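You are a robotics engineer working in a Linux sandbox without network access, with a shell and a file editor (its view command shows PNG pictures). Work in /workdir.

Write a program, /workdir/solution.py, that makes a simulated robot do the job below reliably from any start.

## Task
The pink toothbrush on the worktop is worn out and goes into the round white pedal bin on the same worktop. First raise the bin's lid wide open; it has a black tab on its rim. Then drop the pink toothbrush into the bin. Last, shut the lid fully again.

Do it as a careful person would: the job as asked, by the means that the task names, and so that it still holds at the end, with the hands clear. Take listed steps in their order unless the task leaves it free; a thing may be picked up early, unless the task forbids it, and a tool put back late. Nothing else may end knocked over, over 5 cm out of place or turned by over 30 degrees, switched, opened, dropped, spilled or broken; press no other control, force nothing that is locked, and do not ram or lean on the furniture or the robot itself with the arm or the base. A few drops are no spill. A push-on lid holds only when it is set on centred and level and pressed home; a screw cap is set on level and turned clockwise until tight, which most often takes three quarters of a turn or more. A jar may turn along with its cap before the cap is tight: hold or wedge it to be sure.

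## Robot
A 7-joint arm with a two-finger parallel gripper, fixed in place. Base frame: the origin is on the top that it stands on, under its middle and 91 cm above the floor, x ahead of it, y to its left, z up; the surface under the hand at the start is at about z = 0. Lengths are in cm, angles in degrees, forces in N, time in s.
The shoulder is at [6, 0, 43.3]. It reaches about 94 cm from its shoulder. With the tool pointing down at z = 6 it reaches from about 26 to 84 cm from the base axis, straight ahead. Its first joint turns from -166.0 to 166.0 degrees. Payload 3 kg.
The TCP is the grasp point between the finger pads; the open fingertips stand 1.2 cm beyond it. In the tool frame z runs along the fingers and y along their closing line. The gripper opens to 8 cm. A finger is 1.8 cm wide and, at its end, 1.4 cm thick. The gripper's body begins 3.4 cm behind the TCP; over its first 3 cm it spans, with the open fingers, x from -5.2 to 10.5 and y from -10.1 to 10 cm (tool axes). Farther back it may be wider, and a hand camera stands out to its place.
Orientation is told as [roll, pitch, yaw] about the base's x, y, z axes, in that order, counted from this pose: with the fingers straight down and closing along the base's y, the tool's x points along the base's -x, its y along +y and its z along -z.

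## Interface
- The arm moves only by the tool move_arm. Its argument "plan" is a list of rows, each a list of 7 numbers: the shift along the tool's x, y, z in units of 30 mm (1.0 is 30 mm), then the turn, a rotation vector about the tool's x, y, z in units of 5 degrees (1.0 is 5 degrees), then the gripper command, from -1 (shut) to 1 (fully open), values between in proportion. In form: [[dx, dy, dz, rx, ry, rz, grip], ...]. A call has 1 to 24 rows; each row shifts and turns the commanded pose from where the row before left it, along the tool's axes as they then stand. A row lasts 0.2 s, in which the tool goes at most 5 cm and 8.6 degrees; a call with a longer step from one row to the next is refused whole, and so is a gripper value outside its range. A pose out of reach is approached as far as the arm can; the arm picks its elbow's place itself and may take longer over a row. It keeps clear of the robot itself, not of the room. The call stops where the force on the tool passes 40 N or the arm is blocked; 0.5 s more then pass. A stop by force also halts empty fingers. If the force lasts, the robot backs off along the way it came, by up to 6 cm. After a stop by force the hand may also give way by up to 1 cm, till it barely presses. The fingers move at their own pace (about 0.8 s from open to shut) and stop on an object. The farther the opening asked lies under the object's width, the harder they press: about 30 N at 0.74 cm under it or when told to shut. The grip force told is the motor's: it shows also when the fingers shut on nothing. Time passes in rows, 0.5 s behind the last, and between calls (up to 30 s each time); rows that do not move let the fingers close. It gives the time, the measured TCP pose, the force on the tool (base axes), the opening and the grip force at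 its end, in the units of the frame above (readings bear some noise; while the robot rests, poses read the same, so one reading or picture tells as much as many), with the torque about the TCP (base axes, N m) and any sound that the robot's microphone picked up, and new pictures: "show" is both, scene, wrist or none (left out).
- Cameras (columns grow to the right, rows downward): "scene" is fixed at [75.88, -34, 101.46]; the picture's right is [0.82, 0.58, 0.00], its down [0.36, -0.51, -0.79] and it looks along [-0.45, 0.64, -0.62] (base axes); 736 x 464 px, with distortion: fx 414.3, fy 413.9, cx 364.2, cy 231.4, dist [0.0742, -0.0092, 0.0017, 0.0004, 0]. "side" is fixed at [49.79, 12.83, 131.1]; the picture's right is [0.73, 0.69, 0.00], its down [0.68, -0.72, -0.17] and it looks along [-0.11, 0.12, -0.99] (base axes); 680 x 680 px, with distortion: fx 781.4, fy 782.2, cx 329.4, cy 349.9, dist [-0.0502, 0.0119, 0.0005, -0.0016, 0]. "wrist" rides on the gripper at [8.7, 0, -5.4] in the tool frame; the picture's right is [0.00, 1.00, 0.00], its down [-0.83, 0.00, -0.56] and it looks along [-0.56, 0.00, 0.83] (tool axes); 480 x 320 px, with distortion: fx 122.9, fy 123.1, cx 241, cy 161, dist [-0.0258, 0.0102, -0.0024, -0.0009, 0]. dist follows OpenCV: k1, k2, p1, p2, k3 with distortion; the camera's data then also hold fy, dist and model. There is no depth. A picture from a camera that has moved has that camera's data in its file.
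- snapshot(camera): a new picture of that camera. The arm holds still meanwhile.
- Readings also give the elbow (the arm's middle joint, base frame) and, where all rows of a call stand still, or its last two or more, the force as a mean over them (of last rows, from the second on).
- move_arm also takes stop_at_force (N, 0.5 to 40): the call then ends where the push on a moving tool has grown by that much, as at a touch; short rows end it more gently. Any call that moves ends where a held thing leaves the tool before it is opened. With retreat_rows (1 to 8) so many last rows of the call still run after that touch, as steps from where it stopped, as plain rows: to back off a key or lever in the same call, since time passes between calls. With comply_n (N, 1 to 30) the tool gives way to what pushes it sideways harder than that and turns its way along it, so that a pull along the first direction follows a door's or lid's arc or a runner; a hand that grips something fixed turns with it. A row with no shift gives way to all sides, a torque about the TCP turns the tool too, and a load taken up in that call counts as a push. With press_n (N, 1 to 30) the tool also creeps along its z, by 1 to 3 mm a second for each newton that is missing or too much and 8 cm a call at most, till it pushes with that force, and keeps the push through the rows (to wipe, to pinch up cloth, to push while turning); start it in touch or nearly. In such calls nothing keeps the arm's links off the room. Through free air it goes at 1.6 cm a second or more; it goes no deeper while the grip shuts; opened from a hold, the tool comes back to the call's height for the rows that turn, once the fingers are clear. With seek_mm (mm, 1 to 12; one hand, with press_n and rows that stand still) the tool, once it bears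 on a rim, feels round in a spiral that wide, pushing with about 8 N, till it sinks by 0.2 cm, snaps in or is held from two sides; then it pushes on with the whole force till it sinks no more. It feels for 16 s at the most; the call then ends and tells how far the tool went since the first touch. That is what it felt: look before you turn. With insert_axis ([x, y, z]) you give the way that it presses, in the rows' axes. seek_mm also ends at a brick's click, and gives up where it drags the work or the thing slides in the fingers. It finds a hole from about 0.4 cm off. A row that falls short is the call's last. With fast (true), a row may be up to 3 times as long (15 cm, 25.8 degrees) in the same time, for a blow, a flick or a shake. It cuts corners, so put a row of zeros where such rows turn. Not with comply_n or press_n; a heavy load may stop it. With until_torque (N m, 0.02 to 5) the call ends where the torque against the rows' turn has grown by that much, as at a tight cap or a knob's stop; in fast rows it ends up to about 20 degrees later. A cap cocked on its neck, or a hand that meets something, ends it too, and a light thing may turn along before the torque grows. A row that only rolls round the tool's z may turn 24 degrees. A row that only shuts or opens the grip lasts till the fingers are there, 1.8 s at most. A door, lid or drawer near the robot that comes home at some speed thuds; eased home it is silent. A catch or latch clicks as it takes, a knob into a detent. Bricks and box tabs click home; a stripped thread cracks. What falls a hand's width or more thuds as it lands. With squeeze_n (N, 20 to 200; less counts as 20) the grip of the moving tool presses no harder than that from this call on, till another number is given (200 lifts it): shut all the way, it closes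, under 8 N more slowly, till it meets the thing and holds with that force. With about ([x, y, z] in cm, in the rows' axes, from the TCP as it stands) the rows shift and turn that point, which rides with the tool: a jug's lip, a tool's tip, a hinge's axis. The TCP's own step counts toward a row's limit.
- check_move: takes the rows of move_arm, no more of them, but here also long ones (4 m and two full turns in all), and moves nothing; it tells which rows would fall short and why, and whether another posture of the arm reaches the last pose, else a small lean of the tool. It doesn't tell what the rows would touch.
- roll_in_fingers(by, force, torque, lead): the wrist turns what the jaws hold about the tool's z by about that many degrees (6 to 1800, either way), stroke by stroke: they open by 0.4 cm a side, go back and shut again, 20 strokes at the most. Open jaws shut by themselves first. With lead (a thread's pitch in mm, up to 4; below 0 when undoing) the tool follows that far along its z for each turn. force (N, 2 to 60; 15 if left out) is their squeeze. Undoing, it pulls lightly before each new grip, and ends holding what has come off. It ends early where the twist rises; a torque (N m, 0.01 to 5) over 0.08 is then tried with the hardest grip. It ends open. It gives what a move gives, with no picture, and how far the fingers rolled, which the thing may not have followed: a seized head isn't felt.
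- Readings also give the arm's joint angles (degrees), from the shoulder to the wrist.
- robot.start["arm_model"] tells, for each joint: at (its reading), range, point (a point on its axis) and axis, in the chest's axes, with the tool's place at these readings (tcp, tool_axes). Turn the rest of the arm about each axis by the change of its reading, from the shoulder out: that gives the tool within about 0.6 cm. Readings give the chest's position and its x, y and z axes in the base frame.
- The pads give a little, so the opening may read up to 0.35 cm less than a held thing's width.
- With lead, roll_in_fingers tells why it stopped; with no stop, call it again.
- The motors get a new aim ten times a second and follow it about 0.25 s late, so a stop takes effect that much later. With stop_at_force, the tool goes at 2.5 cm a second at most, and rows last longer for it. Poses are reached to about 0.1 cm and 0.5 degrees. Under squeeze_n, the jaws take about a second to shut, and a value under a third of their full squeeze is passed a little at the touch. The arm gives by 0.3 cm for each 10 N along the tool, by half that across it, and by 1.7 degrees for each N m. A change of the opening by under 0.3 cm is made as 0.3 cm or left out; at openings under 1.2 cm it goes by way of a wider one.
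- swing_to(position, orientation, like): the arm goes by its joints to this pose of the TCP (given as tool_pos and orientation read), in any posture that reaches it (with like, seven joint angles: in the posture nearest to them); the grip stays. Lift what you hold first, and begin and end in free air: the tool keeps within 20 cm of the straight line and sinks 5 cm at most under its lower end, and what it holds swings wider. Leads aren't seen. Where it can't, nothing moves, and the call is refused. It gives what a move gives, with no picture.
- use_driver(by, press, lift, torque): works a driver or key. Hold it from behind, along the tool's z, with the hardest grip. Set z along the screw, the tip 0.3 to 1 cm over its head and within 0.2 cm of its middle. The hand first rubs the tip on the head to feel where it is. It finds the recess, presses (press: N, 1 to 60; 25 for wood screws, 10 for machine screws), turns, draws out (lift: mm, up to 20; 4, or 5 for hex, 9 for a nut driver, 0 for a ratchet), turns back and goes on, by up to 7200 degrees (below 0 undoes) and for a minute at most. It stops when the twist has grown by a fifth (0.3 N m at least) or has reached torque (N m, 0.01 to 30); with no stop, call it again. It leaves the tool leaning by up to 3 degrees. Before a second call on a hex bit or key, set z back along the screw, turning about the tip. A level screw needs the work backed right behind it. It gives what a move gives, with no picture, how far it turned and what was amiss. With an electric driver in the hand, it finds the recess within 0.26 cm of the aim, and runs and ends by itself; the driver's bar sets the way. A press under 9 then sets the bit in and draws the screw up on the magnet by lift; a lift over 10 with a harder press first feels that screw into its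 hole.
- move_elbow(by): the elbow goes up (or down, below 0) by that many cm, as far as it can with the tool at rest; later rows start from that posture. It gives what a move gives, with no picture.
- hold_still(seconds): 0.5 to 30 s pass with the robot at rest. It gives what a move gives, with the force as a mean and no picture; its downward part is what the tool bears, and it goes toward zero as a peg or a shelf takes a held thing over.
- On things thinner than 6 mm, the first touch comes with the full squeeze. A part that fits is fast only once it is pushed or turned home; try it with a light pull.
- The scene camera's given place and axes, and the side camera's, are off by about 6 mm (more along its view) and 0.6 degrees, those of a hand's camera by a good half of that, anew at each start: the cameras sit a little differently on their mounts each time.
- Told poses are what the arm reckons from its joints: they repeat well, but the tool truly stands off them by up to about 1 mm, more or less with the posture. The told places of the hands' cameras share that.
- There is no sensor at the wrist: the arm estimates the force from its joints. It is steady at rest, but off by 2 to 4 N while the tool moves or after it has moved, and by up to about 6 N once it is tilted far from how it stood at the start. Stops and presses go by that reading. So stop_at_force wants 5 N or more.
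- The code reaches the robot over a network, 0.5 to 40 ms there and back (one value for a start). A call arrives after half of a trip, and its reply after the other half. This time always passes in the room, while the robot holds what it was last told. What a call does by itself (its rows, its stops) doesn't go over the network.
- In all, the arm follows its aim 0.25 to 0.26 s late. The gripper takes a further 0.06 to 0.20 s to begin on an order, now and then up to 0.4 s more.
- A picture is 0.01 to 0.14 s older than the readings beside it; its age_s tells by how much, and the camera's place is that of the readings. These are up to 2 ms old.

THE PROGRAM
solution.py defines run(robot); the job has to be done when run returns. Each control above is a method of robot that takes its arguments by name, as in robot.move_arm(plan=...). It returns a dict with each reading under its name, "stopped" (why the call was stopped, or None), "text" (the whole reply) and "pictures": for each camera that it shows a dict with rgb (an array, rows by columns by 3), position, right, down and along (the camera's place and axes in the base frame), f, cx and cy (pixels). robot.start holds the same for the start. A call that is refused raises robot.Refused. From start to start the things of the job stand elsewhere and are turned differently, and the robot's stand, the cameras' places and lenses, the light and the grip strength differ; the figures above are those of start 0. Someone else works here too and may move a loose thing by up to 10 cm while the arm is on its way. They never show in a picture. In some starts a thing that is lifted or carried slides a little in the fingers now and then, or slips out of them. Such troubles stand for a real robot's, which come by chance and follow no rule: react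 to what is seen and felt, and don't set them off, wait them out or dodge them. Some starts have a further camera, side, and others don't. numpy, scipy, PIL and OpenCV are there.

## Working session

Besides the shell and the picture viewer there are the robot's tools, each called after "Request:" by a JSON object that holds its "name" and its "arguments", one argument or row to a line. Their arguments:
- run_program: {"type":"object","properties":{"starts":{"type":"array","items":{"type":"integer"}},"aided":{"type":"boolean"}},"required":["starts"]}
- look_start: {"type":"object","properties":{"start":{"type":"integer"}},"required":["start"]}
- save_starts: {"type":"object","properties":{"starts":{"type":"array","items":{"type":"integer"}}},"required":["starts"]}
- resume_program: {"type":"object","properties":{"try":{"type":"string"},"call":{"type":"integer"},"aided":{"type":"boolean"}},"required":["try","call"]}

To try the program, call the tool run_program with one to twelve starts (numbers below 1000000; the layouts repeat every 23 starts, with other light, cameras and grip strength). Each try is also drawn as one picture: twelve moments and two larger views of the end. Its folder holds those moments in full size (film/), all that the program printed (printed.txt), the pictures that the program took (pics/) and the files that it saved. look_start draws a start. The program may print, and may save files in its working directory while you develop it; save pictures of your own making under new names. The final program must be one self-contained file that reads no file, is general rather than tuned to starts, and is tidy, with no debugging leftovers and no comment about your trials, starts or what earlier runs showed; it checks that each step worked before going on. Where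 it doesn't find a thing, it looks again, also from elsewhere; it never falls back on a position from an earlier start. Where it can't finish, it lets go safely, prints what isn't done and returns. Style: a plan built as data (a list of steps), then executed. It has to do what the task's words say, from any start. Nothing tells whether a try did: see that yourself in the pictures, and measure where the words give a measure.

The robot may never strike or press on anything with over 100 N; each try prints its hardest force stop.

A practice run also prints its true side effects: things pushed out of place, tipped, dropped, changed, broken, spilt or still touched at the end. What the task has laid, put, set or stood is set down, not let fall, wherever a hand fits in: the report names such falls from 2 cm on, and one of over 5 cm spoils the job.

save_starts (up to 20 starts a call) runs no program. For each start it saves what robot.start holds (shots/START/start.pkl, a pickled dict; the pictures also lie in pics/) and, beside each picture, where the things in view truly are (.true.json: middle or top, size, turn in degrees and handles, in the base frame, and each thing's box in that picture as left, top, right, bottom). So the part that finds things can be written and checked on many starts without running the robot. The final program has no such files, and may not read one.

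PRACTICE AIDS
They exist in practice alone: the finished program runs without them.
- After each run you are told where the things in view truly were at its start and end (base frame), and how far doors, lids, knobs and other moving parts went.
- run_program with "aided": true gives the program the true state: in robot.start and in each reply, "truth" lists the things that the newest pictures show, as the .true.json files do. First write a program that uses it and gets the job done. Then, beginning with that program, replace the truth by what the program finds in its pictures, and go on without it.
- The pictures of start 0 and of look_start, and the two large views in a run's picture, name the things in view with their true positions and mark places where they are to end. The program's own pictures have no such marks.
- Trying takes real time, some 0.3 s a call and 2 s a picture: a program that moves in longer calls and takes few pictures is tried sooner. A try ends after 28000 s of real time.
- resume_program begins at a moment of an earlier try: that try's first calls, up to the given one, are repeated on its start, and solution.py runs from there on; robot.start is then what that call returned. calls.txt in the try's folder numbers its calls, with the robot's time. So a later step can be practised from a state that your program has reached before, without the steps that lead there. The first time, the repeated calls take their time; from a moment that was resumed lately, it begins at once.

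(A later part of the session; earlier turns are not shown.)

```bash
cd /workdir; ls; ls runs | tail -20; wc -l src/*.py; cat runs/032_start260/out.txt | head -80
```

```text
aid1.py
aid2.py
audit.py
base.py
build.py
calls.py
dbg.py
dev.py
e1.py
e2.py
e3.py
e4.py
e5.py
force_drag.py
force_tight.py
ikfit.py
k.py
kin0.py
lib.py
m2.py
m3.py
m4.py
m5.py
m6.py
m7.py
mkbins.py
mkviews.py
mont.py
ov.py
pics
runs
shots
shotsview.py
show.py
showlog.py
solution.py
src
start0
t_bin.py
t_bin2.py
t_brush.py
t_cam.py
t_cam2.py
t_carry.py
t_close.py
t_close2.py
t_close3.py
t_clut.py
t_dims.py
t_dims2.py
t_fb.py
t_fb2.py
t_fce.py
t_fce_r.py
t_first.py
t_first2.py
t_hops.py
t_hops2.py
t_hops3.py
t_hops4.py
t_lid.py
t_moved.py
t_near.py
t_pick.py
t_plan.py
t_rake.py
t_rise.py
t_seq.py
t_seq2.py
t_slip.py
t_syn.py
t_syn2.py
t_synv.py
t_tab.py
t_top.py
t_track.py
tab.py
wt0.py
wt1.py
031_start243
031_start244
031_start245
031_start246
031_start247
031_start248
031_start249
031_start250
032_start251
032_start252
032_start253
032_start259
032_start260
032_start263
032_start269
032_start270
032_start282
032_start283
032_start293
032_start316
   50 src/p0_head.py
  100 src/p1_arm.py
  144 src/p2_world.py
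  154 src/p3_plan.py
  202 src/p4_tasks.py
  126 src/p5a_view.py
  122 src/p5b_bin.py
  147 src/p5c_top.py
   77 src/p6_exec.py
  325 src/p7_job.py
 1447 total
  14 find_bin (16.7 -46.8 202.2 0.0)
  24 top 106 [  0.    1.  -22.5  65.8]
  26 plan looking way 1.00 slack 0.99 cost 0.04 [-84. -33. -10. 131. -13.  88. -55.] []
  45 find_bin (16.8 -46.3 203.3 0.0)
  89 top 160 [  0.    1.  -22.5  65.5]
  90 clutter [[-7.0, -48.0, 4.0], [29.0, -18.0, 19.0], [-8.0, -35.0, 4.0]] {'scene': array([ 0.1, -0. ,  0.1]), 'wrist': array([ 0.2, -0. , -0.4]), 'side': array([ 0.1,  0.5, -0. ])}
  90   sight 0 (array([  7.5, -26.1]), '183 pink 0.22 head 0.120 d 64')
  90 final 91.0
  94      #9 [] [2.3, -0.4, -1.6] w 0.0 [-1.19, -35.44, 55.41] t 28.6
 106 plan opening way 1.00 slack 1.00 cost 0.11 [-107.   32.  -16.  108.   67.  110.  -24.] [ 31. -31.  43.   1.  -1.  -3.  -0.]
 114 track 1 (16.9 -46.1 202.8 0.0) like 0.83 3
 116   refit slack 1.00 cost 0.11
 150 track 4 (16.8 -46.2 203.3 90.0) like 0.88 1
 152   sight 5 (array([  7.6, -25.9]), '183 pink 0.27 head 0.163 d 127')
 154   sight 6 (array([  7.5, -25.9]), '182 pink 0.30 head 0.208 d 131')
 155   sight 7 None
 155      #31 [] [-1.0, -1.5, 0.9] w 3.6 [20.61, -44.66, 61.57] t 64.9
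 178 plan binning way 0.40 slack 0.39 cost 2.20 [-153.   26.   41.  166.   21.    8. -139.] [ 11. -48. -24. -23. -20. -11. -27.  -1.   6.  -4.   2.  26.  31. -24.  -5.]
 186   sight 8 (array([  8. , -25.8]), '183 pink 0.34 head 0.214 d 19')
 188   refit slack -0.05 cost 3.69
 190   sight 9 (array([  8.2, -25.8]), '184 pink 0.32 head 0.150 d 13')
 192   refit slack -0.00 cost 3.26
 194 call RAISED a move was stopped (stopped in row 1: the force on the tool passed its limit at 40 N (the readings are from after the stop); the commanded pose is now the measured one) 1s 95.6 [6.93, -25.91, 1.53] [-0.2, -24.7, 7.6] 1.41 [-0.3, 1.0, 0.0]
 196 PRINT drop the toothbrush into the bin: a move was stopped (stopped in row 1: the force on the tool passed its limit at 40 N (the readings are from after the stop); the commanded pose is now the measured one)
 199 track 10 (17.3 -46.2 204.0 88.2) like 0.73 2
 200   sight 11 None
 202   sight 12 None
 203   sight 13 (array([ 36.8, -21.7]), '9 pink 0.24 head 0.031 d 44')
 227 plan looking way 0.47 slack 0.25 cost 1.06 [-152.   22.   52.  162. -127.  -21.  -24.] []
 244   sight 14 None
 244      #74 ['heard: thud'] [0.3, -0.5, -2.0] w 3.61 [22.06, -21.55, 22.66] t 129.0
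 329 plan_task RAISED there is no room for the hand 85s 129.0 [22.06, -21.55, 22.66] [-27.0, -23.3, 56.6] 3.61 [0.3, -0.5, -2.0]
 335      #75 [] [0.4, -0.6, -2.0] w 3.61 [22.06, -21.55, 22.66] t 150.7
 350 plan_task RAISED there is no room for the hand 15s 150.7 [22.06, -21.55, 22.66] [-27.0, -23.3, 56.6] 3.61 [0.4, -0.6, -2.0]
 350 PRINT drop the toothbrush into the bin: there is no room for the hand
 367 track 17 (16.8 -46.1 203.1 90.1) like 0.00 1
 369   sight 18 None
 370   sight 19 (array([ 23. , -22.8]), '43 pink 0.31 head 0.012 d 130')
 370   sight 20 (array([ 23.4, -22.5]), '42 pink 0.32 head 0.125 d 26')
 370      #82 [] [0.5, -0.6, -1.9] w 3.61 [22.06, -21.55, 22.66] t 162.5
 396 plan_task RAISED there is no room for the hand 26s 162.5 [22.06, -21.55, 22.66] [-27.0, -23.3, 56.6] 3.61 [0.5, -0.6, -1.9]
 403      #83 [] [0.3, -0.7, -2.1] w 3.61 [22.06, -21.55, 22.66] t 182.3
 406 plan raking way 0.89 slack -0.23 cost 9.26 [-140.   36.   38.  162. -119.   13.  -35.] [-30.  17.   3.]
 412   sight 21 (array([ 23.4, -22.4]), '222 pink 0.34 head 0.156 d 20')
 413 PRINT drop the toothbrush into the bin: the planned motion no longer fits
 414 track 22 (17.2 -46.1 202.7 90.1) like 0.58 2
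 415   sight 23 None
 416   sight 24 (array([ 23. , -22.8]), '42 pink 0.31 head 0.018 d 130')
 417   sight 25 (array([ 23.4, -22.4]), '222 pink 0.34 head 0.164 d 20')
 417 plan looking way 0.62 slack 0.82 cost 0.26 [ -86.  -13.   14.  162. -152.  -22.  -63.] []
 421   sight 26 (array([ 23.3, -22.5]), '223 pink 0.27 head 0.155 d 33')
 422      #106 [] [-0.4, 0.6, -1.3] w 3.61 [19.45, -20.43, 25.77] t 207.8
 444 plan_task RAISED there is no room for the hand 22s 207.8 [19.45, -20.43, 25.77] [-0.8, 13.2, 140.4] 3.61 [-0.4, 0.6, -1.3]
 450      #107 [] [-0.3, 0.7, -1.2] w 3.61 [19.45, -20.43, 25.78] t 228.0
 458 plan_task RAISED there is no room for the hand 8s 228.0 [19.45, -20.43, 25.78] [-0.8, 13.2, 140.4] 3.61 [-0.3, 0.7, -1.2]
 458 PRINT drop the toothbrush into the bin: there is no room for the hand
 462 track 27 (17.2 -46.1 203.0 89.4) like 0.62 3
 463   sight 28 None
 464   sight 29 (array([ 22.9, -22.8]), '41 pink 0.28 head 0.003 d 130')
 465   sight 30 (array([ 23.3, -22.5]), '222 pink 0.27 head 0.156 d 33')
 465      #112 [] [-0.6, 0.8, -1.5] w 3.61 [19.45, -20.43, 25.78] t 237.9
 487 plan_task RAISED there is no room for the hand 22s 237.9 [19.45, -20.43, 25.78] [-0.8, 13.2, 140.4] 3.61 [-0.6, 0.8, -1.5]
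 492      #113 [] [-0.5, 0.8, -1.3] w 3.61 [19.45, -20.43, 25.78] t 258.3
 498 plan_task RAISED there is no room for the hand 5s 258.3 [19.45, -20.43, 25.78] [-0.8, 13.2, 140.4] 3.61 [-0.5, 0.8, -1.3]
 498 PRINT drop the toothbrush into the bin: there is no room for the hand
 500 track 31 (17.2 -46.1 201.9 89.9) like 0.64 3
 501   sight 32 None
 502   sight 33 (array([ 22.9, -22.8]), '41 pink 0.28 head 0.003 d 130')
 503   sight 34 (array([ 23.3, -22.4]), '223 pink 0.27 head 0.153 d 33')
 503      #118 [] [-0.4, 0.7, -1.2] w 3.61 [19.45, -20.43, 25.78] t 265.2
 522 plan_task RAISED there is no room for the hand 19s 265.2 [19.45, -20.43, 25.78] [-0.8, 13.2, 140.4] 3.61 [-0.4, 0.7, -1.2]
 528      #119 [] [-0.5, 1.0, -1.4] w 3.61 [19.45, -20.43, 25.78] t 285.2
 534 plan_task RAISED there is no room for the hand 6s 285.2 [19.45, -20.43, 25.78] [-0.8, 13.2, 140.4] 3.61 [-0.5, 1.0, -1.4]
 534 PRINT drop the toothbrush into the bin: there is no room for the hand
 537 track 35 (17.1 -46.0 202.4 90.2) like 0.67 3
 538   sight 36 None
 539   sight 37 (array([ 23. , -22.8]), '40 pink 0.28 head 0.018 d 130')
 539   sight 38 (array([ 23.3, -22.4]), '222 pink 0.27 head 0.148 d 33')
 539      #124 [] [-0.3, 1.1, -1.3] w 3.61 [19.45, -20.43, 25.78] t 293.0
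 558 plan_task RAISED there is no room for the hand 19s 293.0 [19.45, -20.43, 25.78] [-0.8, 13.2, 140.4] 3.61 [-0.3, 1.1, -1.3]
```

```bash
cd /workdir; cat src/p0_head.py src/p1_arm.py src/p2_world.py src/p3_plan.py
```

```text
"""Open a pedal bin by its tab, drop the pink toothbrush into it and shut it again.

Lengths are in cm and angles in degrees; places are in the robot's base frame.
"""
from collections import namedtuple
from contextlib import contextmanager, suppress
from dataclasses import astuple, dataclass, replace
from functools import reduce

import cv2
import numpy as np
from scipy import ndimage, optimize
from scipy.spatial.transform import Rotation

UP = np.array([0.0, 0.0, 1.0])


class Trouble(Exception):
    """A step did not go as planned."""


class NoRoom(Trouble):
    """No motion was found that does a task and keeps clear of everything."""


class Hopeless(Trouble):
    """Trying again would not help."""


def heading(angle):
    """The level unit vector at this angle from the x axis."""
    angle = np.radians(angle)
    return np.stack([np.cos(angle), np.sin(angle), np.zeros_like(angle)], -1)


def turned(rotation_vector):
    return Rotation.from_rotvec(rotation_vector, degrees=True).as_matrix()


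def length(vectors):
    return np.linalg.norm(vectors, axis=-1)


def excess(value, limit=0.0):
    return np.maximum(value - limit, 0.0)


def solid(*gaps):
    """Signed distance from a solid, given how far a point lies outside each of its bounds."""
    return np.sqrt(sum(excess(gap) ** 2 for gap in gaps)) + np.minimum(reduce(np.maximum, gaps), 0.0)


# ---------------------------------------------------------------- the arm

LINKS = ((0, 33.3, 0), (0, 0, -1), (0, 31.6, 1), (8.25, 0, 1), (-8.25, 38.4, -1), (0, 0, 1), (8.8, 0, 1))
ARM_FOOT = np.array([6.0, 0.0, 10.0])
TOOL_LENGTH = 20.7
JOINT_SIGN = np.array([1, 1, 1, -1, 1, -1, 1])
JOINT_ZERO = np.array([0, 0, 0, 0, 0, 180, 45])
JOINT_LOW = np.array([-164, -99, -164, 6, -164, -33, -209])
JOINT_HIGH = np.array([164, 99, 164, 174, 164, 179, 119])
TOOL_DOWN = np.diag([-1.0, 1.0, -1.0])
FULL_OPENING = 8.0
PAD_X, PAD_Z, PAD_THICKNESS = (-0.72, 0.94), (-0.51, 1.02), 0.87
CAMERA_AT = np.array([8.7, 0.0, -5.4])
CAMERA_AXES = np.array([[0.0, 1.0, 0.0], [-0.83, 0.0, -0.56], [-0.56, 0.0, 0.83]])

# Balls that cover the robot: link number (7 is the tool), centre in its frame, radius.
TRUNK = [(0, 0, -7, 0, 6.3), (0, 0, -2, 0, 6), (0, 0, 0, -12, 6), (0, 0, 0, -18, 6.3),
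         (1, 0, 0, 7, 6.3), (1, 0, -7, 2, 5.5), (1, 0, -12, 0, 6), (1, 0, -17, 0, 6)]
ELBOW = [(2, 0, 0, -8, 6), (2, 4, 2, -3, 5.5), (2, 8.25, 5.8, 0, 6.3), (3, 0, 0, 0, 5.6), (3, 0, 0, 5.8, 6.3),
         (3, -4, 3, 2, 5.5), (3, -8.25, 8.5, 0, 6)]
FOREARM = [(4, 0, 0, -22, 6), (4, 0, 4, -18, 4.5), (4, 0, 7.5, -14, 3.5), (4, 0, 8.5, -10, 3.5), (4, 0, 9, -5.5, 3.7)]
WRIST = [(4, 0, 3, 0, 5), (4, 0, 8, 0, 5.5), (5, 0, 0, 0.9, 5), (5, 4.4, 0, 0, 5), (5, 8.8, 3.8, 0, 5.2),
         (5, 8.8, -1.5, 0, 4.6), (6, 0, 0, 7.5, 4.5), (6, 3.3, 3.3, 8.2, 3), (6, 5, 5, 8.5, 2.6)]
HAND = ([(7, 0, y, -5.5, 2.2) for y in np.linspace(-8, 8, 7)]
        + [(7, 0, y, -8.3, 2.8) for y in np.linspace(-7.6, 7.6, 5)]
        + [(7, 0, -9, -4.6, 1.4), (7, 0, 9, -4.6, 1.4), (7, 0, 6, -11.5, 2), (7, -3.8, 0, -6, 1.8),
           (7, -3.8, 0, -8, 1.8), (7, 6, 0, -8.7, 1.3), (7, 9.6, 0, -6.7, 1.9)])
FINGERS = [(7, 0, side * y, z, radius) for side in (-1, 1)
           for y, z, radius in ((0.7, 0.3, 0.9), (0.9, -1.1, 1.0), (1.3, -2.6, 1.3))]
BALLS = np.array(TRUNK + ELBOW + FOREARM + WRIST + HAND + FINGERS, float)
_, FIRST_ELBOW, FIRST_FOREARM, FIRST_WRIST, FIRST_HAND, FIRST_FINGER = np.cumsum(
    [0] + [len(group) for group in (TRUNK, ELBOW, FOREARM, WRIST, HAND)])
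BALL_WEIGHTS = (np.eye(8)[BALLS[:, 0].astype(int), :, None]
                * np.c_[BALLS[:, 1:4], np.ones(len(BALLS))][:, None]).reshape(len(BALLS), 32)
FINGER_SIDE = np.sign(BALLS[FIRST_FINGER:, 2])


def link_frames(joints):
    """The x, y and z axes and the origin of the seven links and the tool: shape (..., 8, 4, 3)."""
    angles = np.radians(joints * JOINT_SIGN + JOINT_ZERO)[..., None]
    cos, sin = np.cos(angles), np.sin(angles)
    frames = np.empty(joints.shape[:-1] + (8, 4, 3))
    (x, y, z), origin = np.eye(3), ARM_FOOT
    for k, (offset, rise, twist) in enumerate(LINKS):
        if twist:
            y, z = twist * z, -twist * y
        origin = origin + offset * x + rise * z
        x, y = cos[..., k, :] * x + sin[..., k, :] * y, cos[..., k, :] * y - sin[..., k, :] * x
        for row, vector in enumerate((x, y, z, origin)):
            frames[..., k, row, :] = vector
    for row, vector in enumerate(((y - x) / 2 ** 0.5, -(x + y) / 2 ** 0.5, z, origin + TOOL_LENGTH * z)):
        frames[..., 7, row, :] = vector
    return frames


def ball_centres(frames, width):
    centres = BALL_WEIGHTS @ frames.reshape(frames.shape[:-3] + (32, 3))
    centres[..., FIRST_FINGER:, :] += np.multiply.outer(width, FINGER_SIDE / 2)[..., None] * frames[..., 7, 1:2, :]
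    return centres


def tool_pose(frames):
    return frames[..., 7, 3, :], frames[..., 7, :3, :].swapaxes(-1, -2)


def pose_error(frames, position, rotation):
    """What the tool lacks to a pose: the shift in cm, then the turn scaled to a 30 cm lever."""
    shift = position - frames[..., 7, 3, :]
    if rotation is None:
        return shift
    turn = np.cross(frames[..., 7, :3, :], rotation.swapaxes(-1, -2)).sum(-2)
    return np.concatenate([shift, 15 * turn], -1)


def joint_slopes(frames):
    """How the pose error's six terms change with each joint, per radian."""
    axes = frames[..., :7, 2, :] * JOINT_SIGN[:, None]
    levers = frames[..., 7:, 3, :] - frames[..., :7, 3, :]
    return np.concatenate([np.cross(axes, levers), 30 * axes], -1)


def agility(frames):
    """Falls toward zero as the arm nears a posture in which the tool can't go every way."""
    slopes = joint_slopes(frames)
    gram = slopes.swapaxes(-1, -2) @ slopes + 0.01 * np.eye(6)
    return np.trace(np.linalg.inv(gram), axis1=-2, axis2=-1) ** -0.5


def reach(joints, position, rotation=None, gains=(0.6, 1.0, 1.0)):
    """The joints moved to a pose by the least motion, as the robot itself moves them."""
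    for gain in gains:
        frames = link_frames(joints)
        error = pose_error(frames, position, rotation)
        slopes = joint_slopes(frames)[..., :error.shape[-1]]
        gram = slopes.swapaxes(-1, -2) @ slopes + 0.5 * np.eye(error.shape[-1])
        step = (slopes @ np.linalg.solve(gram, error[..., None]))[..., 0]
        joints = joints + gain * np.degrees(step / np.maximum(length(step), 1.0)[..., None])
    return joints


# ---------------------------------------------------------------- the surroundings

BIN_RADIUS, BIN_HEIGHT, HINGE_HEIGHT, LID_RANGE = 12.55, 34.7, 34.9, 94.0
LID_UNDERSIDE, TAB_TOP, TAB_END, TAB_HALF_WIDTH = -0.15, 0.6, 26.9, 3.6
WORKTOP_DEPTH, CORNER_GAP = 62.0, 23.0
PLATE_MIDDLE, PLATE_HALF = np.array([-2.25, 4.0, 8.75]), np.array([17.25, 17.0, 1.25])
MAST_AT, MAST_RADIUS = (-17.0, 17.5), 4.0
BRUSH_HEAD, BRUSH_BUTT, BRUSH_THICKNESS, GRIP_LENGTH = 13.0, 6.0, 0.9, 7.0


def dome(radius):
    """The height of the lid's top over its hinge."""
    return 3.9 - 0.0145 * np.minimum(radius, BIN_RADIUS) ** 2


@dataclass(frozen=True)
class Bin:
    x: float
    y: float
    yaw: float
    lid: float = 0.0

    @property
    def centre(self):
        return np.array([self.x, self.y, 0.0])

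    @property
    def axes(self):
        """Rows: toward the tab, along the hinge, up."""
        return np.array([heading(self.yaw), heading(self.yaw + 90), UP])

    @property
    def hinge(self):
        return self.centre + np.array([-BIN_RADIUS, 0.0, HINGE_HEIGHT]) @ self.axes

    def lid_axes(self, angle):
        """Rows: from the hinge to the tab, along the hinge, out of the lid's top."""
        return turned([0.0, angle, 0.0]) @ self.axes

    def on_lid(self, points, angle):
        return self.hinge + np.asarray(points) @ self.lid_axes(angle)


@dataclass(frozen=True)
class Worktop:
    """The wall stands in the direction `angle`; the worktop ends toward `angle` - 90 * `hand`."""
    angle: float
    hand: int
    front: float
    end: float

    @property
    def axes(self):
        """Rows: toward the free end, toward the wall, up."""
        return np.array([heading(self.angle - 90 * self.hand), heading(self.angle), UP])

    @property
    def wall(self):
        return self.front + WORKTOP_DEPTH

    def inside(self, points):
        """How far points lie within the worktop's front edge and free end."""
        along, back, _ = np.moveaxis(points @ self.axes.T, -1, 0)
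        return np.minimum(back - self.front, self.end - along)

    def holds(self, points):
        """Whether points lie over the part of the worktop that is on this side of the sink."""
        along, back, _ = np.moveaxis(points @ self.axes.T, -1, 0)
        return (self.inside(points) > -4) & (back < self.wall + 1) & (along > -20)


Brush = namedtuple("Brush", "grip yaw")
# Something that stands on the worktop: all within `radius` of a short line, up to its height.
Thing = namedtuple("Thing", "middle yaw half_length radius height")


@dataclass
class World:
    """What is known of the surroundings. The gaps are distances from points to what stands there."""
    top: Worktop
    bin: Bin
    clutter: list = ()

    def room_gap(self, x, y, z):
        along, back = (x * axis[0] + y * axis[1] for axis in self.top.axes[:2])
        tap = solid(along - 5, self.top.wall - 24 - back, z - 38)
        sink_side = solid(along + 30, z - 30)
        mast = np.hypot(x - MAST_AT[0], y - MAST_AT[1]) - MAST_RADIUS
        return reduce(np.minimum, (self.top.wall - back, self.top.end + CORNER_GAP - along, tap, sink_side, mast))

    def low_gap(self, x, y, z):
        plate = solid(*(abs(v - middle) - half for v, middle, half in zip((x, y, z), PLATE_MIDDLE, PLATE_HALF)))
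        foot = solid(np.hypot(excess(abs(x - 2), 3), y) - 9.5, abs(z - 12) - 12)
        gap, low = np.minimum(plate, foot), z < 32
        for thing in self.clutter:
            ahead, aside = ((x[low] - thing.middle[0]) * axis[0] + (y[low] - thing.middle[1]) * axis[1]
                            for axis in heading([thing.yaw, thing.yaw + 90]))
            outside = np.hypot(excess(abs(ahead), thing.half_length), aside) - thing.radius
            gap[low] = np.minimum(gap[low], solid(outside, z[low] - thing.height))
        return gap

    def bin_gap(self, x, y, z, lid, hollow=False):
        ahead, aside = ((x - self.bin.x) * axis[0] + (y - self.bin.y) * axis[1] for axis in self.bin.axes[:2])
        outside = np.hypot(ahead, aside) - BIN_RADIUS
        body = solid(abs(outside + 0.3) - 0.3 if hollow else outside, z - BIN_HEIGHT)
        pedal = solid(abs(ahead - 15) - 2.8, abs(aside) - 4.7, z - 4)
        cos, sin = np.cos(np.radians(lid)), np.sin(np.radians(lid))
        out = (ahead + BIN_RADIUS) * cos + (z - HINGE_HEIGHT) * sin
        over = (z - HINGE_HEIGHT) * cos - (ahead + BIN_RADIUS) * sin
        radius = np.hypot(out - BIN_RADIUS, aside)
        disc = solid(radius - BIN_RADIUS, np.maximum(LID_UNDERSIDE - over, over - dome(radius)))
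        tab = solid(abs(out - TAB_END + 2) - 2, abs(aside) - TAB_HALF_WIDTH,
                    np.maximum(LID_UNDERSIDE - over, over - TAB_TOP))
        return reduce(np.minimum, (body, pedal, disc, tab))

    def gap(self, points, hollow=False):
        """The distance from points to whatever is nearest, the worktop apart."""
        x, y, z = np.moveaxis(points, -1, 0).copy()
        return reduce(np.minimum, (self.room_gap(x, y, z), self.low_gap(x, y, z),
                                   self.bin_gap(x, y, z, self.bin.lid, hollow)))

    def slack(self, frames, width, lid, touching):
        """By how much each ball keeps the distance that it has to keep: shape (..., balls).

        Where `touching`, the fingers may come up to the bin and the worktop.
        """
        lid, touching = np.asarray(lid)[..., None], np.asarray(touching)[..., None]
        centres = ball_centres(frames, width)
        radii, number = BALLS[FIRST_ELBOW:, 4], np.arange(FIRST_ELBOW, len(BALLS))
        need = np.select([number < FIRST_HAND, number < FIRST_FINGER], [2.0, 0.8], 0.3)
        x, y, z = np.moveaxis(centres[..., FIRST_ELBOW:, :], -1, 0).copy()
        near = np.minimum(self.bin_gap(x, y, z, lid), z) - radii - need
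        near = np.where(touching & (number >= FIRST_FINGER), 4 * (near + 0.8), near)
        gaps = reduce(np.minimum, (near, self.room_gap(x, y, z) - radii - 1.5 * need,
                                   self.low_gap(x, y, z) - radii - 0.6 * need))
        for first, others in ((FIRST_WRIST, slice(FIRST_ELBOW + 1)), (FIRST_HAND, slice(FIRST_FOREARM, FIRST_WRIST))):
            outer, inner = centres[..., first:, :], centres[..., others, :]
            squares = ((outer ** 2).sum(-1)[..., None, :] + (inner ** 2).sum(-1)[..., None]
                       - 2 * inner @ outer.swapaxes(-1, -2))
            apart = (np.sqrt(abs(squares)) - BALLS[others, 4, None]).min(-2) - BALLS[first:, 4] - 1.0
            gaps[..., first - FIRST_ELBOW:] = np.minimum(gaps[..., first - FIRST_ELBOW:], apart)
        return gaps


# ---------------------------------------------------------------- planning

# A pose of the tool on a route, with the fingers' opening and the lid's angle there.
Stop = namedtuple("Stop", "position rotation width lid touching", defaults=(False,))
# route(position, rotation, settings) gives stops and faults for a first pose and some free settings;
# a search begins with the tool at `anchor`, in one of `rotations`, and with settings between `low` and `high`.
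Task = namedtuple("Task", "route anchor low high rotations", defaults=((), (), None))
Motion = namedtuple("Motion", "stops joints genes slack cost")

RANDOM = np.random.default_rng(0)
EASY_POSTURE = np.array([0, 0, 0, 120, 0, 65, -45])
LEAST_SLACK = -0.25


def crowding(slack, comfort):
    return 0.25 * excess(-slack, -comfort) / comfort ** 0.5 + 2.0 * excess(-slack)


def joint_strain(joints):
    return excess(abs(joints - (JOINT_LOW + JOINT_HIGH) / 2), (JOINT_HIGH - JOINT_LOW) / 2 - 12)


def flat(parts):
    return np.concatenate([np.reshape(part, (len(part), -1)) for part in parts], 1)


def improve(faults_of, genes, rounds):
    """Damped least squares on several guesses at once; returns them with the best first."""
    size = genes.shape[1]
    damping = np.full(len(genes), 1e-3)
    faults = faults_of(genes)
    for done in range(1, rounds + 1):
        count = len(genes)
        nudged = faults_of((genes[:, None] + 0.05 * np.eye(size)).reshape(-1, size)).reshape(count, size, -1)
        slopes = (nudged - faults[:, None]) / 0.05
        dampings = damping[:, None] * np.array([0.2, 1.0, 6.0, 40.0])
        gram = (slopes @ slopes.swapaxes(1, 2))[:, None] + dampings[..., None, None] * np.eye(size)
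        tries = genes[:, None] - np.linalg.solve(gram, (slopes @ faults[..., None])[:, None])[..., 0]
        outcomes = faults_of(tries.reshape(-1, size)).reshape(count, 4, -1)
        best = np.arange(count), (outcomes ** 2).sum(-1).argmin(1)
        better = (outcomes[best] ** 2).sum(-1) < (faults ** 2).sum(-1)
        genes = np.where(better[:, None], tries[best], genes)
        faults = np.where(better[:, None], outcomes[best], faults)
        damping = np.where(better, np.maximum(dampings[best], 1e-5), 100 * damping)
        keep = np.argsort((faults ** 2).sum(-1))[:count if done % 4 else (count + 1) // 2]
        genes, faults, damping = genes[keep], faults[keep], damping[keep]
    return genes


def follow(world, joints, stops, faults, comfort):
    """Lets a batch of arms follow their stops; gives the faults, the postures and the least slack."""
    stops = [Stop(*stop[:2], *(np.broadcast_to(v, len(joints)) for v in stop[2:])) for stop in stops]
    path = [joints]
    for stop in stops:
        path.append(reach(path[-1], stop.position, stop.rotation))
    steps, path = np.diff(np.stack(path, 1), axis=1), np.stack(path[1:], 1)
    route = Stop(*(np.stack(values, 1) for values in zip(*stops)))
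    frames = link_frames(path)
    slack = world.slack(frames, *route[2:])
    hard = flat([2 * pose_error(frames, *route[:2]), 0.15 * joint_strain(path),
                 0.4 * excess(5.0, agility(frames)), *faults])
    soft = [0.01 * steps, 0.05 * excess(abs(steps), 22), 0.01 * excess(abs(path[..., 1]), 55), crowding(slack, comfort)]
    return flat([hard, *soft]), stops, path, np.minimum(slack.min((1, 2)), 1.0 - abs(hard).max(1))


def as_motion(world, genes, faults, stops, path, slack):
    """The first of a batch as a motion; its slack also covers the free stretches between the stops."""
    stops, path, slack = [Stop(*(v[0] for v in stop)) for stop in stops], path[0], slack[0]
    for before, after, first, last in zip(stops, stops[1:], path, path[1:]):
        if not (before.touching or after.touching):
            between = link_frames(np.linspace(first, last, 6))
            slack = min(slack, world.slack(between, before.width, before.lid, False).min())
    return Motion(stops, path, genes[0], slack, (faults ** 2).sum())


def try_out(world, task, genes, posture, bound):
    """Follows a task's route; genes are seven joint angles that give its first pose, then its settings.

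    A `bound` arm has to get to that pose from `posture`; a free one is only drawn toward it.
    """
    joints, settings = genes[:, :7], genes[:, 7:]
    stops, faults = task.route(*tool_pose(link_frames(joints)), settings)
    beyond = excess(abs(settings - np.add(task.low, task.high) / 2), np.subtract(task.high, task.low) / 2)
    faults, stops, path, slack = follow(world, np.tile(posture, (len(genes), 1)) if bound else joints, stops,
                                        [0.3 * beyond, *faults], 2.5)
    return flat([faults, 0.0025 * (path[:, 0] - posture), 0.002 * (path[:, -1] - EASY_POSTURE)]), stops, path, slack


def adjust(world, task, posture, genes):
    """A plan for a task, fitted anew to the posture that the arm is in."""
    genes = improve(lambda batch: try_out(world, task, batch, posture, True)[0], np.r_[posture, genes[7:]][None], 12)
    return as_motion(world, genes, *try_out(world, task, genes, posture, True))


def search(world, task, posture, effort):
    """Some good ways to do a task, each in a posture of its own, the best first."""
    def faults_of(batch):
        return try_out(world, task, batch, posture, False)[0]

    count = 800 * effort
    joints = RANDOM.uniform(JOINT_LOW, JOINT_HIGH, (count, 7)) * 0.8 + 0.2 * EASY_POSTURE
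    joints[::2, :4] = posture[:4] + RANDOM.normal(0, 25, (count // 2, 4))
    rotations = None if task.rotations is None else RANDOM.choice(task.rotations, count)
    settings = RANDOM.uniform(task.low, task.high, (count, len(task.low)))
    settings += RANDOM.uniform(0, 1, (count, 1)) * (np.add(task.low, task.high) / 2 - settings)
    genes = np.c_[reach(joints, task.anchor, rotations, gains=[1.0] * 10), settings]
    found = []
    for guess in improve(faults_of, genes[np.argsort((faults_of(genes) ** 2).sum(1))[:24 * effort]], 15)[:, None]:
        motion = as_motion(world, guess, *try_out(world, task, guess, posture, False))
        if motion.slack > LEAST_SLACK and all(abs(motion.joints[0] - m.joints[0]).max() > 25 for m in found):
            found.append(motion)
    return found


def plan_transit(world, start, goal, width, effort):
    """A free way to the tool pose of `goal` that also brings the arm as near to that posture as it can."""
    count = int(np.clip(abs(goal - start).max() / 22, 2, 7)) + effort

    def outcome(vias, count=count):
        ends = np.ones((len(vias), 1, 1))
        knots = np.concatenate([start * ends, vias.reshape(-1, 2, 7), goal * ends], 1)
        guide = np.linspace(knots[:, :-1], knots[:, 1:], count + 1, axis=2)[:, :, 1:].reshape(len(vias), -1, 7)
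        positions, rotations = tool_pose(link_frames(guide.swapaxes(0, 1)))
        stops = [Stop(*pose, width, world.bin.lid) for pose in zip(positions, rotations)]
        faults, stops, path, slack = follow(world, knots[:, 0], stops, [], 4.5)
        return flat([faults, 0.07 * (path[:, -1] - goal), 0.002 * np.diff(knots, axis=1)]), stops, path, slack

    def faults_of(vias):
        return outcome(vias)[0]

    straight = np.linspace(start, goal, 4)[1:3].reshape(1, 14)
    vias = np.r_[straight, straight + RANDOM.normal(0, 18 * effort, (120 * effort, 14))]
    vias = improve(faults_of, vias[np.argsort((faults_of(vias) ** 2).sum(1))[:4 * effort]], 12)[:1]
    return as_motion(world, vias, *outcome(vias, 3 * count))


def plan_task(world, task, posture, width):
    """The way from this posture to where a task begins, and the task's own motion from there."""
    stuck = min(world.slack(link_frames(posture), width, world.bin.lid, False).min(), 0.0)
    plans = []
    for effort in (1, 2, 3):
        for ideal in search(world, task, posture, effort)[:3]:
            way = plan_transit(world, posture, ideal.joints[0], width, effort)
            motion = adjust(world, task, way.joints[-1], ideal.genes)
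            slack = min(way.slack - stuck, motion.slack)
            if slack > LEAST_SLACK:
                plans.append((motion.cost + 2 * excess(0.5, slack), way, motion))
            if slack > 0.3 and motion.cost < ideal.cost + 0.3:
                return min(plans, key=lambda plan: plan[0])[1:]
        if plans and effort > 1:
            return min(plans, key=lambda plan: plan[0])[1:]
    raise NoRoom("there is no room for the hand")
```

```bash
cd /workdir; cat src/p4_tasks.py src/p6_exec.py
```

```text
# ---------------------------------------------------------------- what the hand has to do

PICK_OPENING = 3.6


def tip_on_lid(bin_, angle, rotation, finger, width, out, aside, gap):
    """Where the TCP stands when a fingertip reaches in to `out` from the hinge, `gap` off the tab.

    `finger` is the side of the tool's y axis that it is on, or 0 for both tips together;
    the gap is under the tab when it is below 0, else over it.
    """
    axes = bin_.lid_axes(angle)
    extent = abs(axes @ rotation) @ [0.9, 0.7 if np.any(finger) else 1.4, 0.9]
    over = np.where(gap < 0, LID_UNDERSIDE - extent[:, 2], TAB_TOP + extent[:, 2]) + gap
    tip = bin_.hinge + np.stack([out + extent[:, 0], aside, over], -1) @ axes
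    return tip - rotation[..., 1] * np.reshape(finger * (width / 2 + 0.7), (-1, 1)) - 0.3 * rotation[..., 2]


def turning(bin_, first, settings, share):
    """The tool's rotation part way along a route: a steady turn and one that comes and goes."""
    return turned((settings[:, :3] * share + settings[:, 3:6] * 4 * share * (1 - share)) @ bin_.axes) @ first


def backed_off(stop, distance, touching=False):
    return stop._replace(position=stop.position - distance * stop.rotation[..., 2], touching=touching)


def under_tab(angle):
    """How close to the hinge a lifting fingertip reaches; near the rim it stays outside the bin."""
    return np.interp(angle, (8, 22), (25.3, 24.7))


def widest_opening(world):
    """The angle to raise the lid to: a little less where it meets the wall, so that the bin is hardly nudged."""
    radii = np.linspace(0, BIN_RADIUS, 6)[:, None, None]
    outline = radii * heading(np.arange(0.0, 360.0, 10.0)) + dome(radii) * UP + [BIN_RADIUS, 0, 0]
    overlap = (world.bin.on_lid(outline, 88.0) @ world.top.axes[1]).max() - world.top.wall
    return float(np.interp(overlap, (-0.2, 0.4, 1.2, 2.5, 4.3), (91, 88, 87.5, 85.5, 85)))


def opening_task(bin_, final):
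    """Shut fingertips go under the tab, lift it along its arc and draw back."""
    def route(_, first, settings):
        def lifting(angle, gap=-0.01, touching=True):
            share = (angle - bin_.lid) / (final - bin_.lid)
            rotation = turning(bin_, first, settings, share)
            aside = 0.1 * settings[:, 6] * (1 - 0.6 * share)
            position = tip_on_lid(bin_, angle, rotation, 0, 0.0, under_tab(angle), aside, gap)
            return Stop(position, rotation, 0.0, angle, touching)

        entry = lifting(bin_.lid, -1.1)
        arc = [lifting(bin_.lid + share * (final - bin_.lid)) for share in (0.033, 0.1, *np.linspace(0.25, 1, 7))]
        rising = [-stop.rotation[..., 2] @ bin_.lid_axes(stop.lid)[2] for stop in arc]
        stops = [backed_off(entry, 6.0), backed_off(entry, 2.5, True), entry, *arc, lifting(final, -7.0, False)]
        return stops, [0.012 * settings[:, 6], *(4 * excess(rise, 0.5) for rise in rising)]

    return Task(route, bin_.on_lid([TAB_END + 3, 0, 0], bin_.lid),
                (-70, -90, -70, -25, -25, -25, -26), (70, 70, 70, 25, 25, 25, 26))


def closing_task(bin_):
    """The open fingers straddle the tab: the rear one tips the lid, the front one lets it down."""
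    start = bin_.lid
    pulls = np.linspace(start, min(start, 58.0), 4)[1:]

    def route(_, first, settings):
        width, behind = np.clip(0.1 * settings[:, 8], 4.0, FULL_OPENING), np.maximum(0.1 * settings[:, 9], 0.1)
        _, facing, lean = (bin_.lid_axes(start)[2] @ first).T
        rear = np.sign(facing)

        def pose(angle, finger, out, gap):
            share = 1 - angle / start
            rotation = turning(bin_, first, settings, share)
            aside = 0.1 * (settings[:, 6] * (1 - share) + settings[:, 7] * share)
            position = tip_on_lid(bin_, angle, rotation, finger, width, out, aside, gap)
            return Stop(position, rotation, width, angle, True)

        entry = pose(start, rear, TAB_END - 1.45, behind)
        above = entry._replace(position=entry.position + 2.0 * bin_.lid_axes(start)[0], touching=False)
        stops = [backed_off(above, 5.0), above, entry]
        faults = [0.012 * settings[:, 6:8], 0.06 * excess(9, settings[:, 9]),
                  0.3 * excess(8 - 10 * excess(lean), settings[:, 9])]
        for angle in pulls:
            stop = pose(angle, rear, TAB_END - 1.6, behind)
            tip = stop.position - stop.rotation[..., 1] * (rear * (width / 2 + 0.7))[:, None]
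            ahead, aside, up = ((tip + 0.3 * stop.rotation[..., 2] - bin_.hinge) @ bin_.axes.T).T
            out = np.hypot(ahead, up)
            resting = np.degrees(np.arctan2(up, ahead) + 1.25 / out)
            stops += [stop, stop._replace(lid=np.maximum(resting, angle - 4 * excess(80, angle)))]
            depth = np.maximum(BIN_RADIUS - np.hypot(out - BIN_RADIUS, aside),
                               np.minimum(TAB_END - out, TAB_HALF_WIDTH - abs(aside)))
            faults += [excess(1.1, depth), 0.3 * excess(resting, angle - 3)]
        lowering = [pose(angle, -rear, under_tab(angle) + 0.1, -0.01) for angle in (36.0, 22.0, 9.0, 3.0)]
        faults += [4 * excess(-stop.rotation[..., 2] @ bin_.lid_axes(stop.lid)[2], 0.5) for stop in lowering]
        leaving = pose(0.0, -rear, under_tab(0.0) + 0.2, -0.9)
        return [*stops, *lowering, leaving, backed_off(leaving, 2.5, True), backed_off(leaving, 6.0)], faults

    return Task(route, bin_.on_lid([TAB_END + 3, 0, -4], start),
                (-70, -20, -70, -25, -25, -25, -24, -26, 45, 1), (70, 110, 70, 25, 25, 25, 24, 26, 80, 18))


def along_brush(brush, offsets):
    """Points on the lying toothbrush, counted from the middle of its pink grip toward its head."""
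    return brush.grip + np.multiply.outer(offsets, heading(brush.yaw))


def level(settings):
    return np.c_[settings, np.zeros(len(settings))]


def just_over_worktop(spot, rotation, gap):
    """Where the TCP stands over a spot when the lowest corner of the parted fingers is `gap` off the worktop."""
    height = gap + abs(rotation[:, 2]) @ [0.9, PICK_OPENING / 2 + 1.4, 1.2]
    return spot * [1, 1, 0] + height[:, None] * UP


def binning_task(world, brush):
    """The fingertips touch down round the toothbrush's grip, lift it clear and carry it to the bin's mouth."""
    lengthwise = heading(brush.yaw)
    offsets = np.linspace(-BRUSH_BUTT, BRUSH_HEAD, 7)

    def route(_, first, settings):
        hold, sideways, detour, approach, miss, dip, turn = np.split(settings, [1, 3, 6, 9, 11, 12], axis=1)
        spot = along_brush(brush, 0.1 * hold[:, 0])
        down = Stop(just_over_worktop(spot, first, -0.1), first, PICK_OPENING, world.bin.lid, True)
        squared = np.cross(first[..., 1], UP)
        squared *= (np.sign(squared @ lengthwise) / length(squared))[:, None]
        load = ((spot - down.position)[:, None] + (offsets - 0.1 * hold)[..., None] * squared[:, None]) @ first

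        def rotation_at(share):
            return turned(share * turn[:, :1] * UP) @ first @ turned(share * level(turn[:, 1:]))

        carry = [down._replace(position=down.position + shift, width=1.4)
                 for shift in (2.5 * UP, 3.5 * UP + 0.2 * level(sideways), 9 * UP + 0.2 * level(sideways))]
        ends = load[:, [0, -1]] @ rotation_at(1.0).swapaxes(1, 2)
        mouth = world.bin.centre + 0.1 * level(miss) - ends.mean(1) * [1, 1, 0]
        over = mouth + (BIN_HEIGHT + 5 - ends[..., 2].min(1, keepdims=True)) * UP
        begin = carry[-1].position
        curve = np.stack([begin, begin * [1, 1, 0] + 42 * UP + 0.3 * detour, over + 6 * UP + 0.4 * approach, over], -1)
        for share in np.linspace(0, 1, 14)[1:]:
            weights = [1, 3, 3, 1] * share ** np.arange(4) * (1 - share) ** np.arange(4)[::-1]
            carry.append(Stop(curve @ weights, rotation_at(share), 1.4, world.bin.lid))
        carry.append(carry[-1]._replace(position=over - 0.1 * dip * UP, width=PICK_OPENING))
        carried = np.stack([stop.position[:, None] + load @ stop.rotation.swapaxes(1, 2) for stop in carry], 1)
        margins, room = np.r_[0.8, 1.5, np.full(len(carry) - 3, 4.0), 2.0][:, None], world.gap(carried, hollow=True)
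        skew, roll, pitch = first[..., 1] @ lengthwise, first[:, 2, 1], first[:, 2, 0]
        faults = [2 * skew, 20 * excess(abs(skew), 0.25), 6 * roll, 60 * excess(abs(roll), 0.04),
                  1.3 * pitch, 15 * excess(abs(pitch), 0.4), 5 * excess(first[:, 2, 2]),
                  0.015 * hold, 0.006 * sideways, 0.005 * detour, 0.004 * approach, 0.008 * miss, 0.004 * (dip - 50),
                  0.002 * turn, 0.25 * excess(margins, room) + excess(margins - 1.5, room),
                  0.03 * excess(15, world.top.inside(carried[:, 3:-3, 3]))]
        return [backed_off(down, 9.0), backed_off(down, 5.0), backed_off(down, 2.5, True), down, *carry], faults

    astride = [turned(yaw * UP) @ TOOL_DOWN @ turned([0, pitch, 0])
               for yaw in (brush.yaw, brush.yaw + 180) for pitch in (-18, 0, 18)]
    low = (-26, -50, -50, -50, -50, -30, -80, -80, -15, -25, -25, 0, -130, -45, -60)
    high = (11, 50, 50, 50, 50, 70, 80, 80, 70, 25, 25, 70, 130, 45, 60)
    return Task(route, brush.grip + 8 * UP, low, high, np.array(astride))


def raking_task(world, brush):
    """The fingertips come down beyond the toothbrush and rake it sideways to where there is room to grip it."""
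    def tightness(pull):
        lying = along_brush(brush, np.linspace(-BRUSH_BUTT, BRUSH_HEAD, 5)) + pull[:, None]
        return flat([0.1 * excess(15, world.gap(brush.grip + pull + 8 * UP)), 0.2 * excess(3, world.gap(lying)),
                     0.15 * excess(5, world.top.inside(lying))])

    sides = heading([brush.yaw - 90, brush.yaw + 90])
    lengthwise, outward = heading(brush.yaw), sides[length(tightness(5 * sides)).argmin()]

    def route(_, rotation, settings):
        place, across, along = np.split(settings, 3, axis=1)
        beyond = 1.25 + abs(outward @ rotation) @ [0.9, PICK_OPENING / 2 + 1.4, 0.9]
        spot = along_brush(brush, 0.1 * place[:, 0]) - beyond[:, None] * outward - 0.3 * rotation[..., 2]
        down = Stop(just_over_worktop(spot, rotation, 0.2), rotation, PICK_OPENING, world.bin.lid, True)
        pull = 0.2 * (across * outward + along * lengthwise)
        stroke = pull + 0.8 * outward
        path = [2.0 * UP, 0.0, 0.33 * stroke, 0.67 * stroke, stroke, stroke + 2.0 * UP]
        stops = [down._replace(position=down.position + shift) for shift in path]
        skew, roll, pitch = rotation[..., 1] @ outward, rotation[:, 2, 1], rotation[:, 2, 0]
        faults = [tightness(pull), 0.05 * excess(abs(along), 0.6 * across), 0.015 * (place - 20), 0.004 * across,
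                  0.008 * along, 1.2 * skew, 3 * roll, 20 * excess(abs(roll), 0.08), 0.4 * pitch,
                  5 * excess(rotation[:, 2, 2], -0.5)]
        return [backed_off(stops[0], 6.0), *stops, backed_off(stops[-1], 6.0)], faults

    alongside = [turned(yaw * UP) @ TOOL_DOWN @ turned([0, pitch, 0])
                 for yaw in (brush.yaw - 90, brush.yaw + 90) for pitch in (-40, 0, 40)]
    return Task(route, brush.grip + 6 * UP, (-30, 20, -30), (70, 60, 30), np.array(alongside))


def looking_task(world, target, eye, width):
    """The hand camera stands near `eye` and has `target` in the part of its picture that is free."""
    def route(position, rotation, _):
        camera = position + rotation @ CAMERA_AT
        sight = ((target - camera)[:, None] @ rotation @ CAMERA_AXES.T)[:, 0]
        faults = [0.06 * (camera - eye), 2.5 * (sight / length(sight)[:, None] - [0.0, -0.3, 0.95])]
        stop = Stop(position, rotation, width, world.bin.lid)
        return [stop], [fault / np.hypot(1, 1.2 * fault) for fault in faults]

    return Task(route, eye + 10 * (target - eye) / length(target - eye))


# ---------------------------------------------------------------- driving the robot

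def pose_of(reading):
    rotation = Rotation.from_euler("xyz", reading["orientation"], degrees=True).as_matrix() @ TOOL_DOWN
    return np.array(reading["tool_pos"], float), rotation


class Arm:
    """The robot's controls in terms of postures and stops; it keeps the newest reading."""

    def __init__(self, robot):
        self.robot, self.reading = robot, robot.start
        self.grip = min(robot.start["gripper_width"] / 4 - 1, 1.0)

    @property
    def joints(self):
        return np.array(self.reading["joint angles"], float)

    @property
    def width(self):
        return self.reading["gripper_width"]

    def call(self, control, **arguments):
        try:
            self.reading = getattr(self.robot, control)(**arguments)
        except self.robot.Refused as refusal:
            raise Trouble(f"the robot refused a move ({refusal})") from refusal
        if self.reading["stopped"]:
            raise Trouble(f"a move was stopped ({self.reading['stopped']})")

    def set_opening(self, width):
        self.grip = float(np.clip(width / 4 - 1, -1, 1))
        self.call("move_arm", plan=[[0, 0, 0, 0, 0, 0, self.grip]])

    def rows_through(self, stops, step):
        position, rotation = pose_of(self.reading)
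        rows = []
        for stop in stops:
            shift = stop.position - position
            turn = Rotation.from_matrix(rotation.T @ stop.rotation).as_rotvec(degrees=True)
            count = int(np.ceil(max(length(shift) / step, length(turn) / min(3 * step, 8)) - 0.01))
            for _ in range(count):
                rows.append([*(shift @ rotation / 3 / count).tolist(), *(turn / 5 / count).tolist(), self.grip])
                position, rotation = position + shift / count, rotation @ turned(turn / count)
        return rows

    def glide(self, stops, step=1.5, **guards):
        """Moves the tool straight from stop to stop, `step` cm a row."""
        rows = self.rows_through(stops, step)
        for first in range(0, len(rows), 24):
            self.call("move_arm", plan=rows[first:first + 24], **guards)
        if length(pose_of(self.reading)[0] - stops[-1].position) > 1.0:
            raise Trouble("the hand fell short of its aim")

    def travel(self, way):
        """Follows a planned way through free air; tells whether the arm kept to the planned postures."""
        for first in range(0, len(way.stops), 4):
            self.glide(way.stops[first:first + 4], 3.5)
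            if abs(self.joints - way.joints[first:first + 4][-1]).max() > 15:
                return False
        return True

    def back_through(self, stops):
        """Takes the hand from wherever it is among these stops back through them to the first."""
        nearest = np.argmin([length(stop.position - pose_of(self.reading)[0]) for stop in stops])
        self.glide(stops[:max(nearest, 1)][::-1], 1.0)

    @contextmanager
    def way_out(self, stops):
        """Backs the hand out through these stops in case of trouble."""
        try:
            yield
        except Trouble:
            self.back_through(stops)
            raise
```

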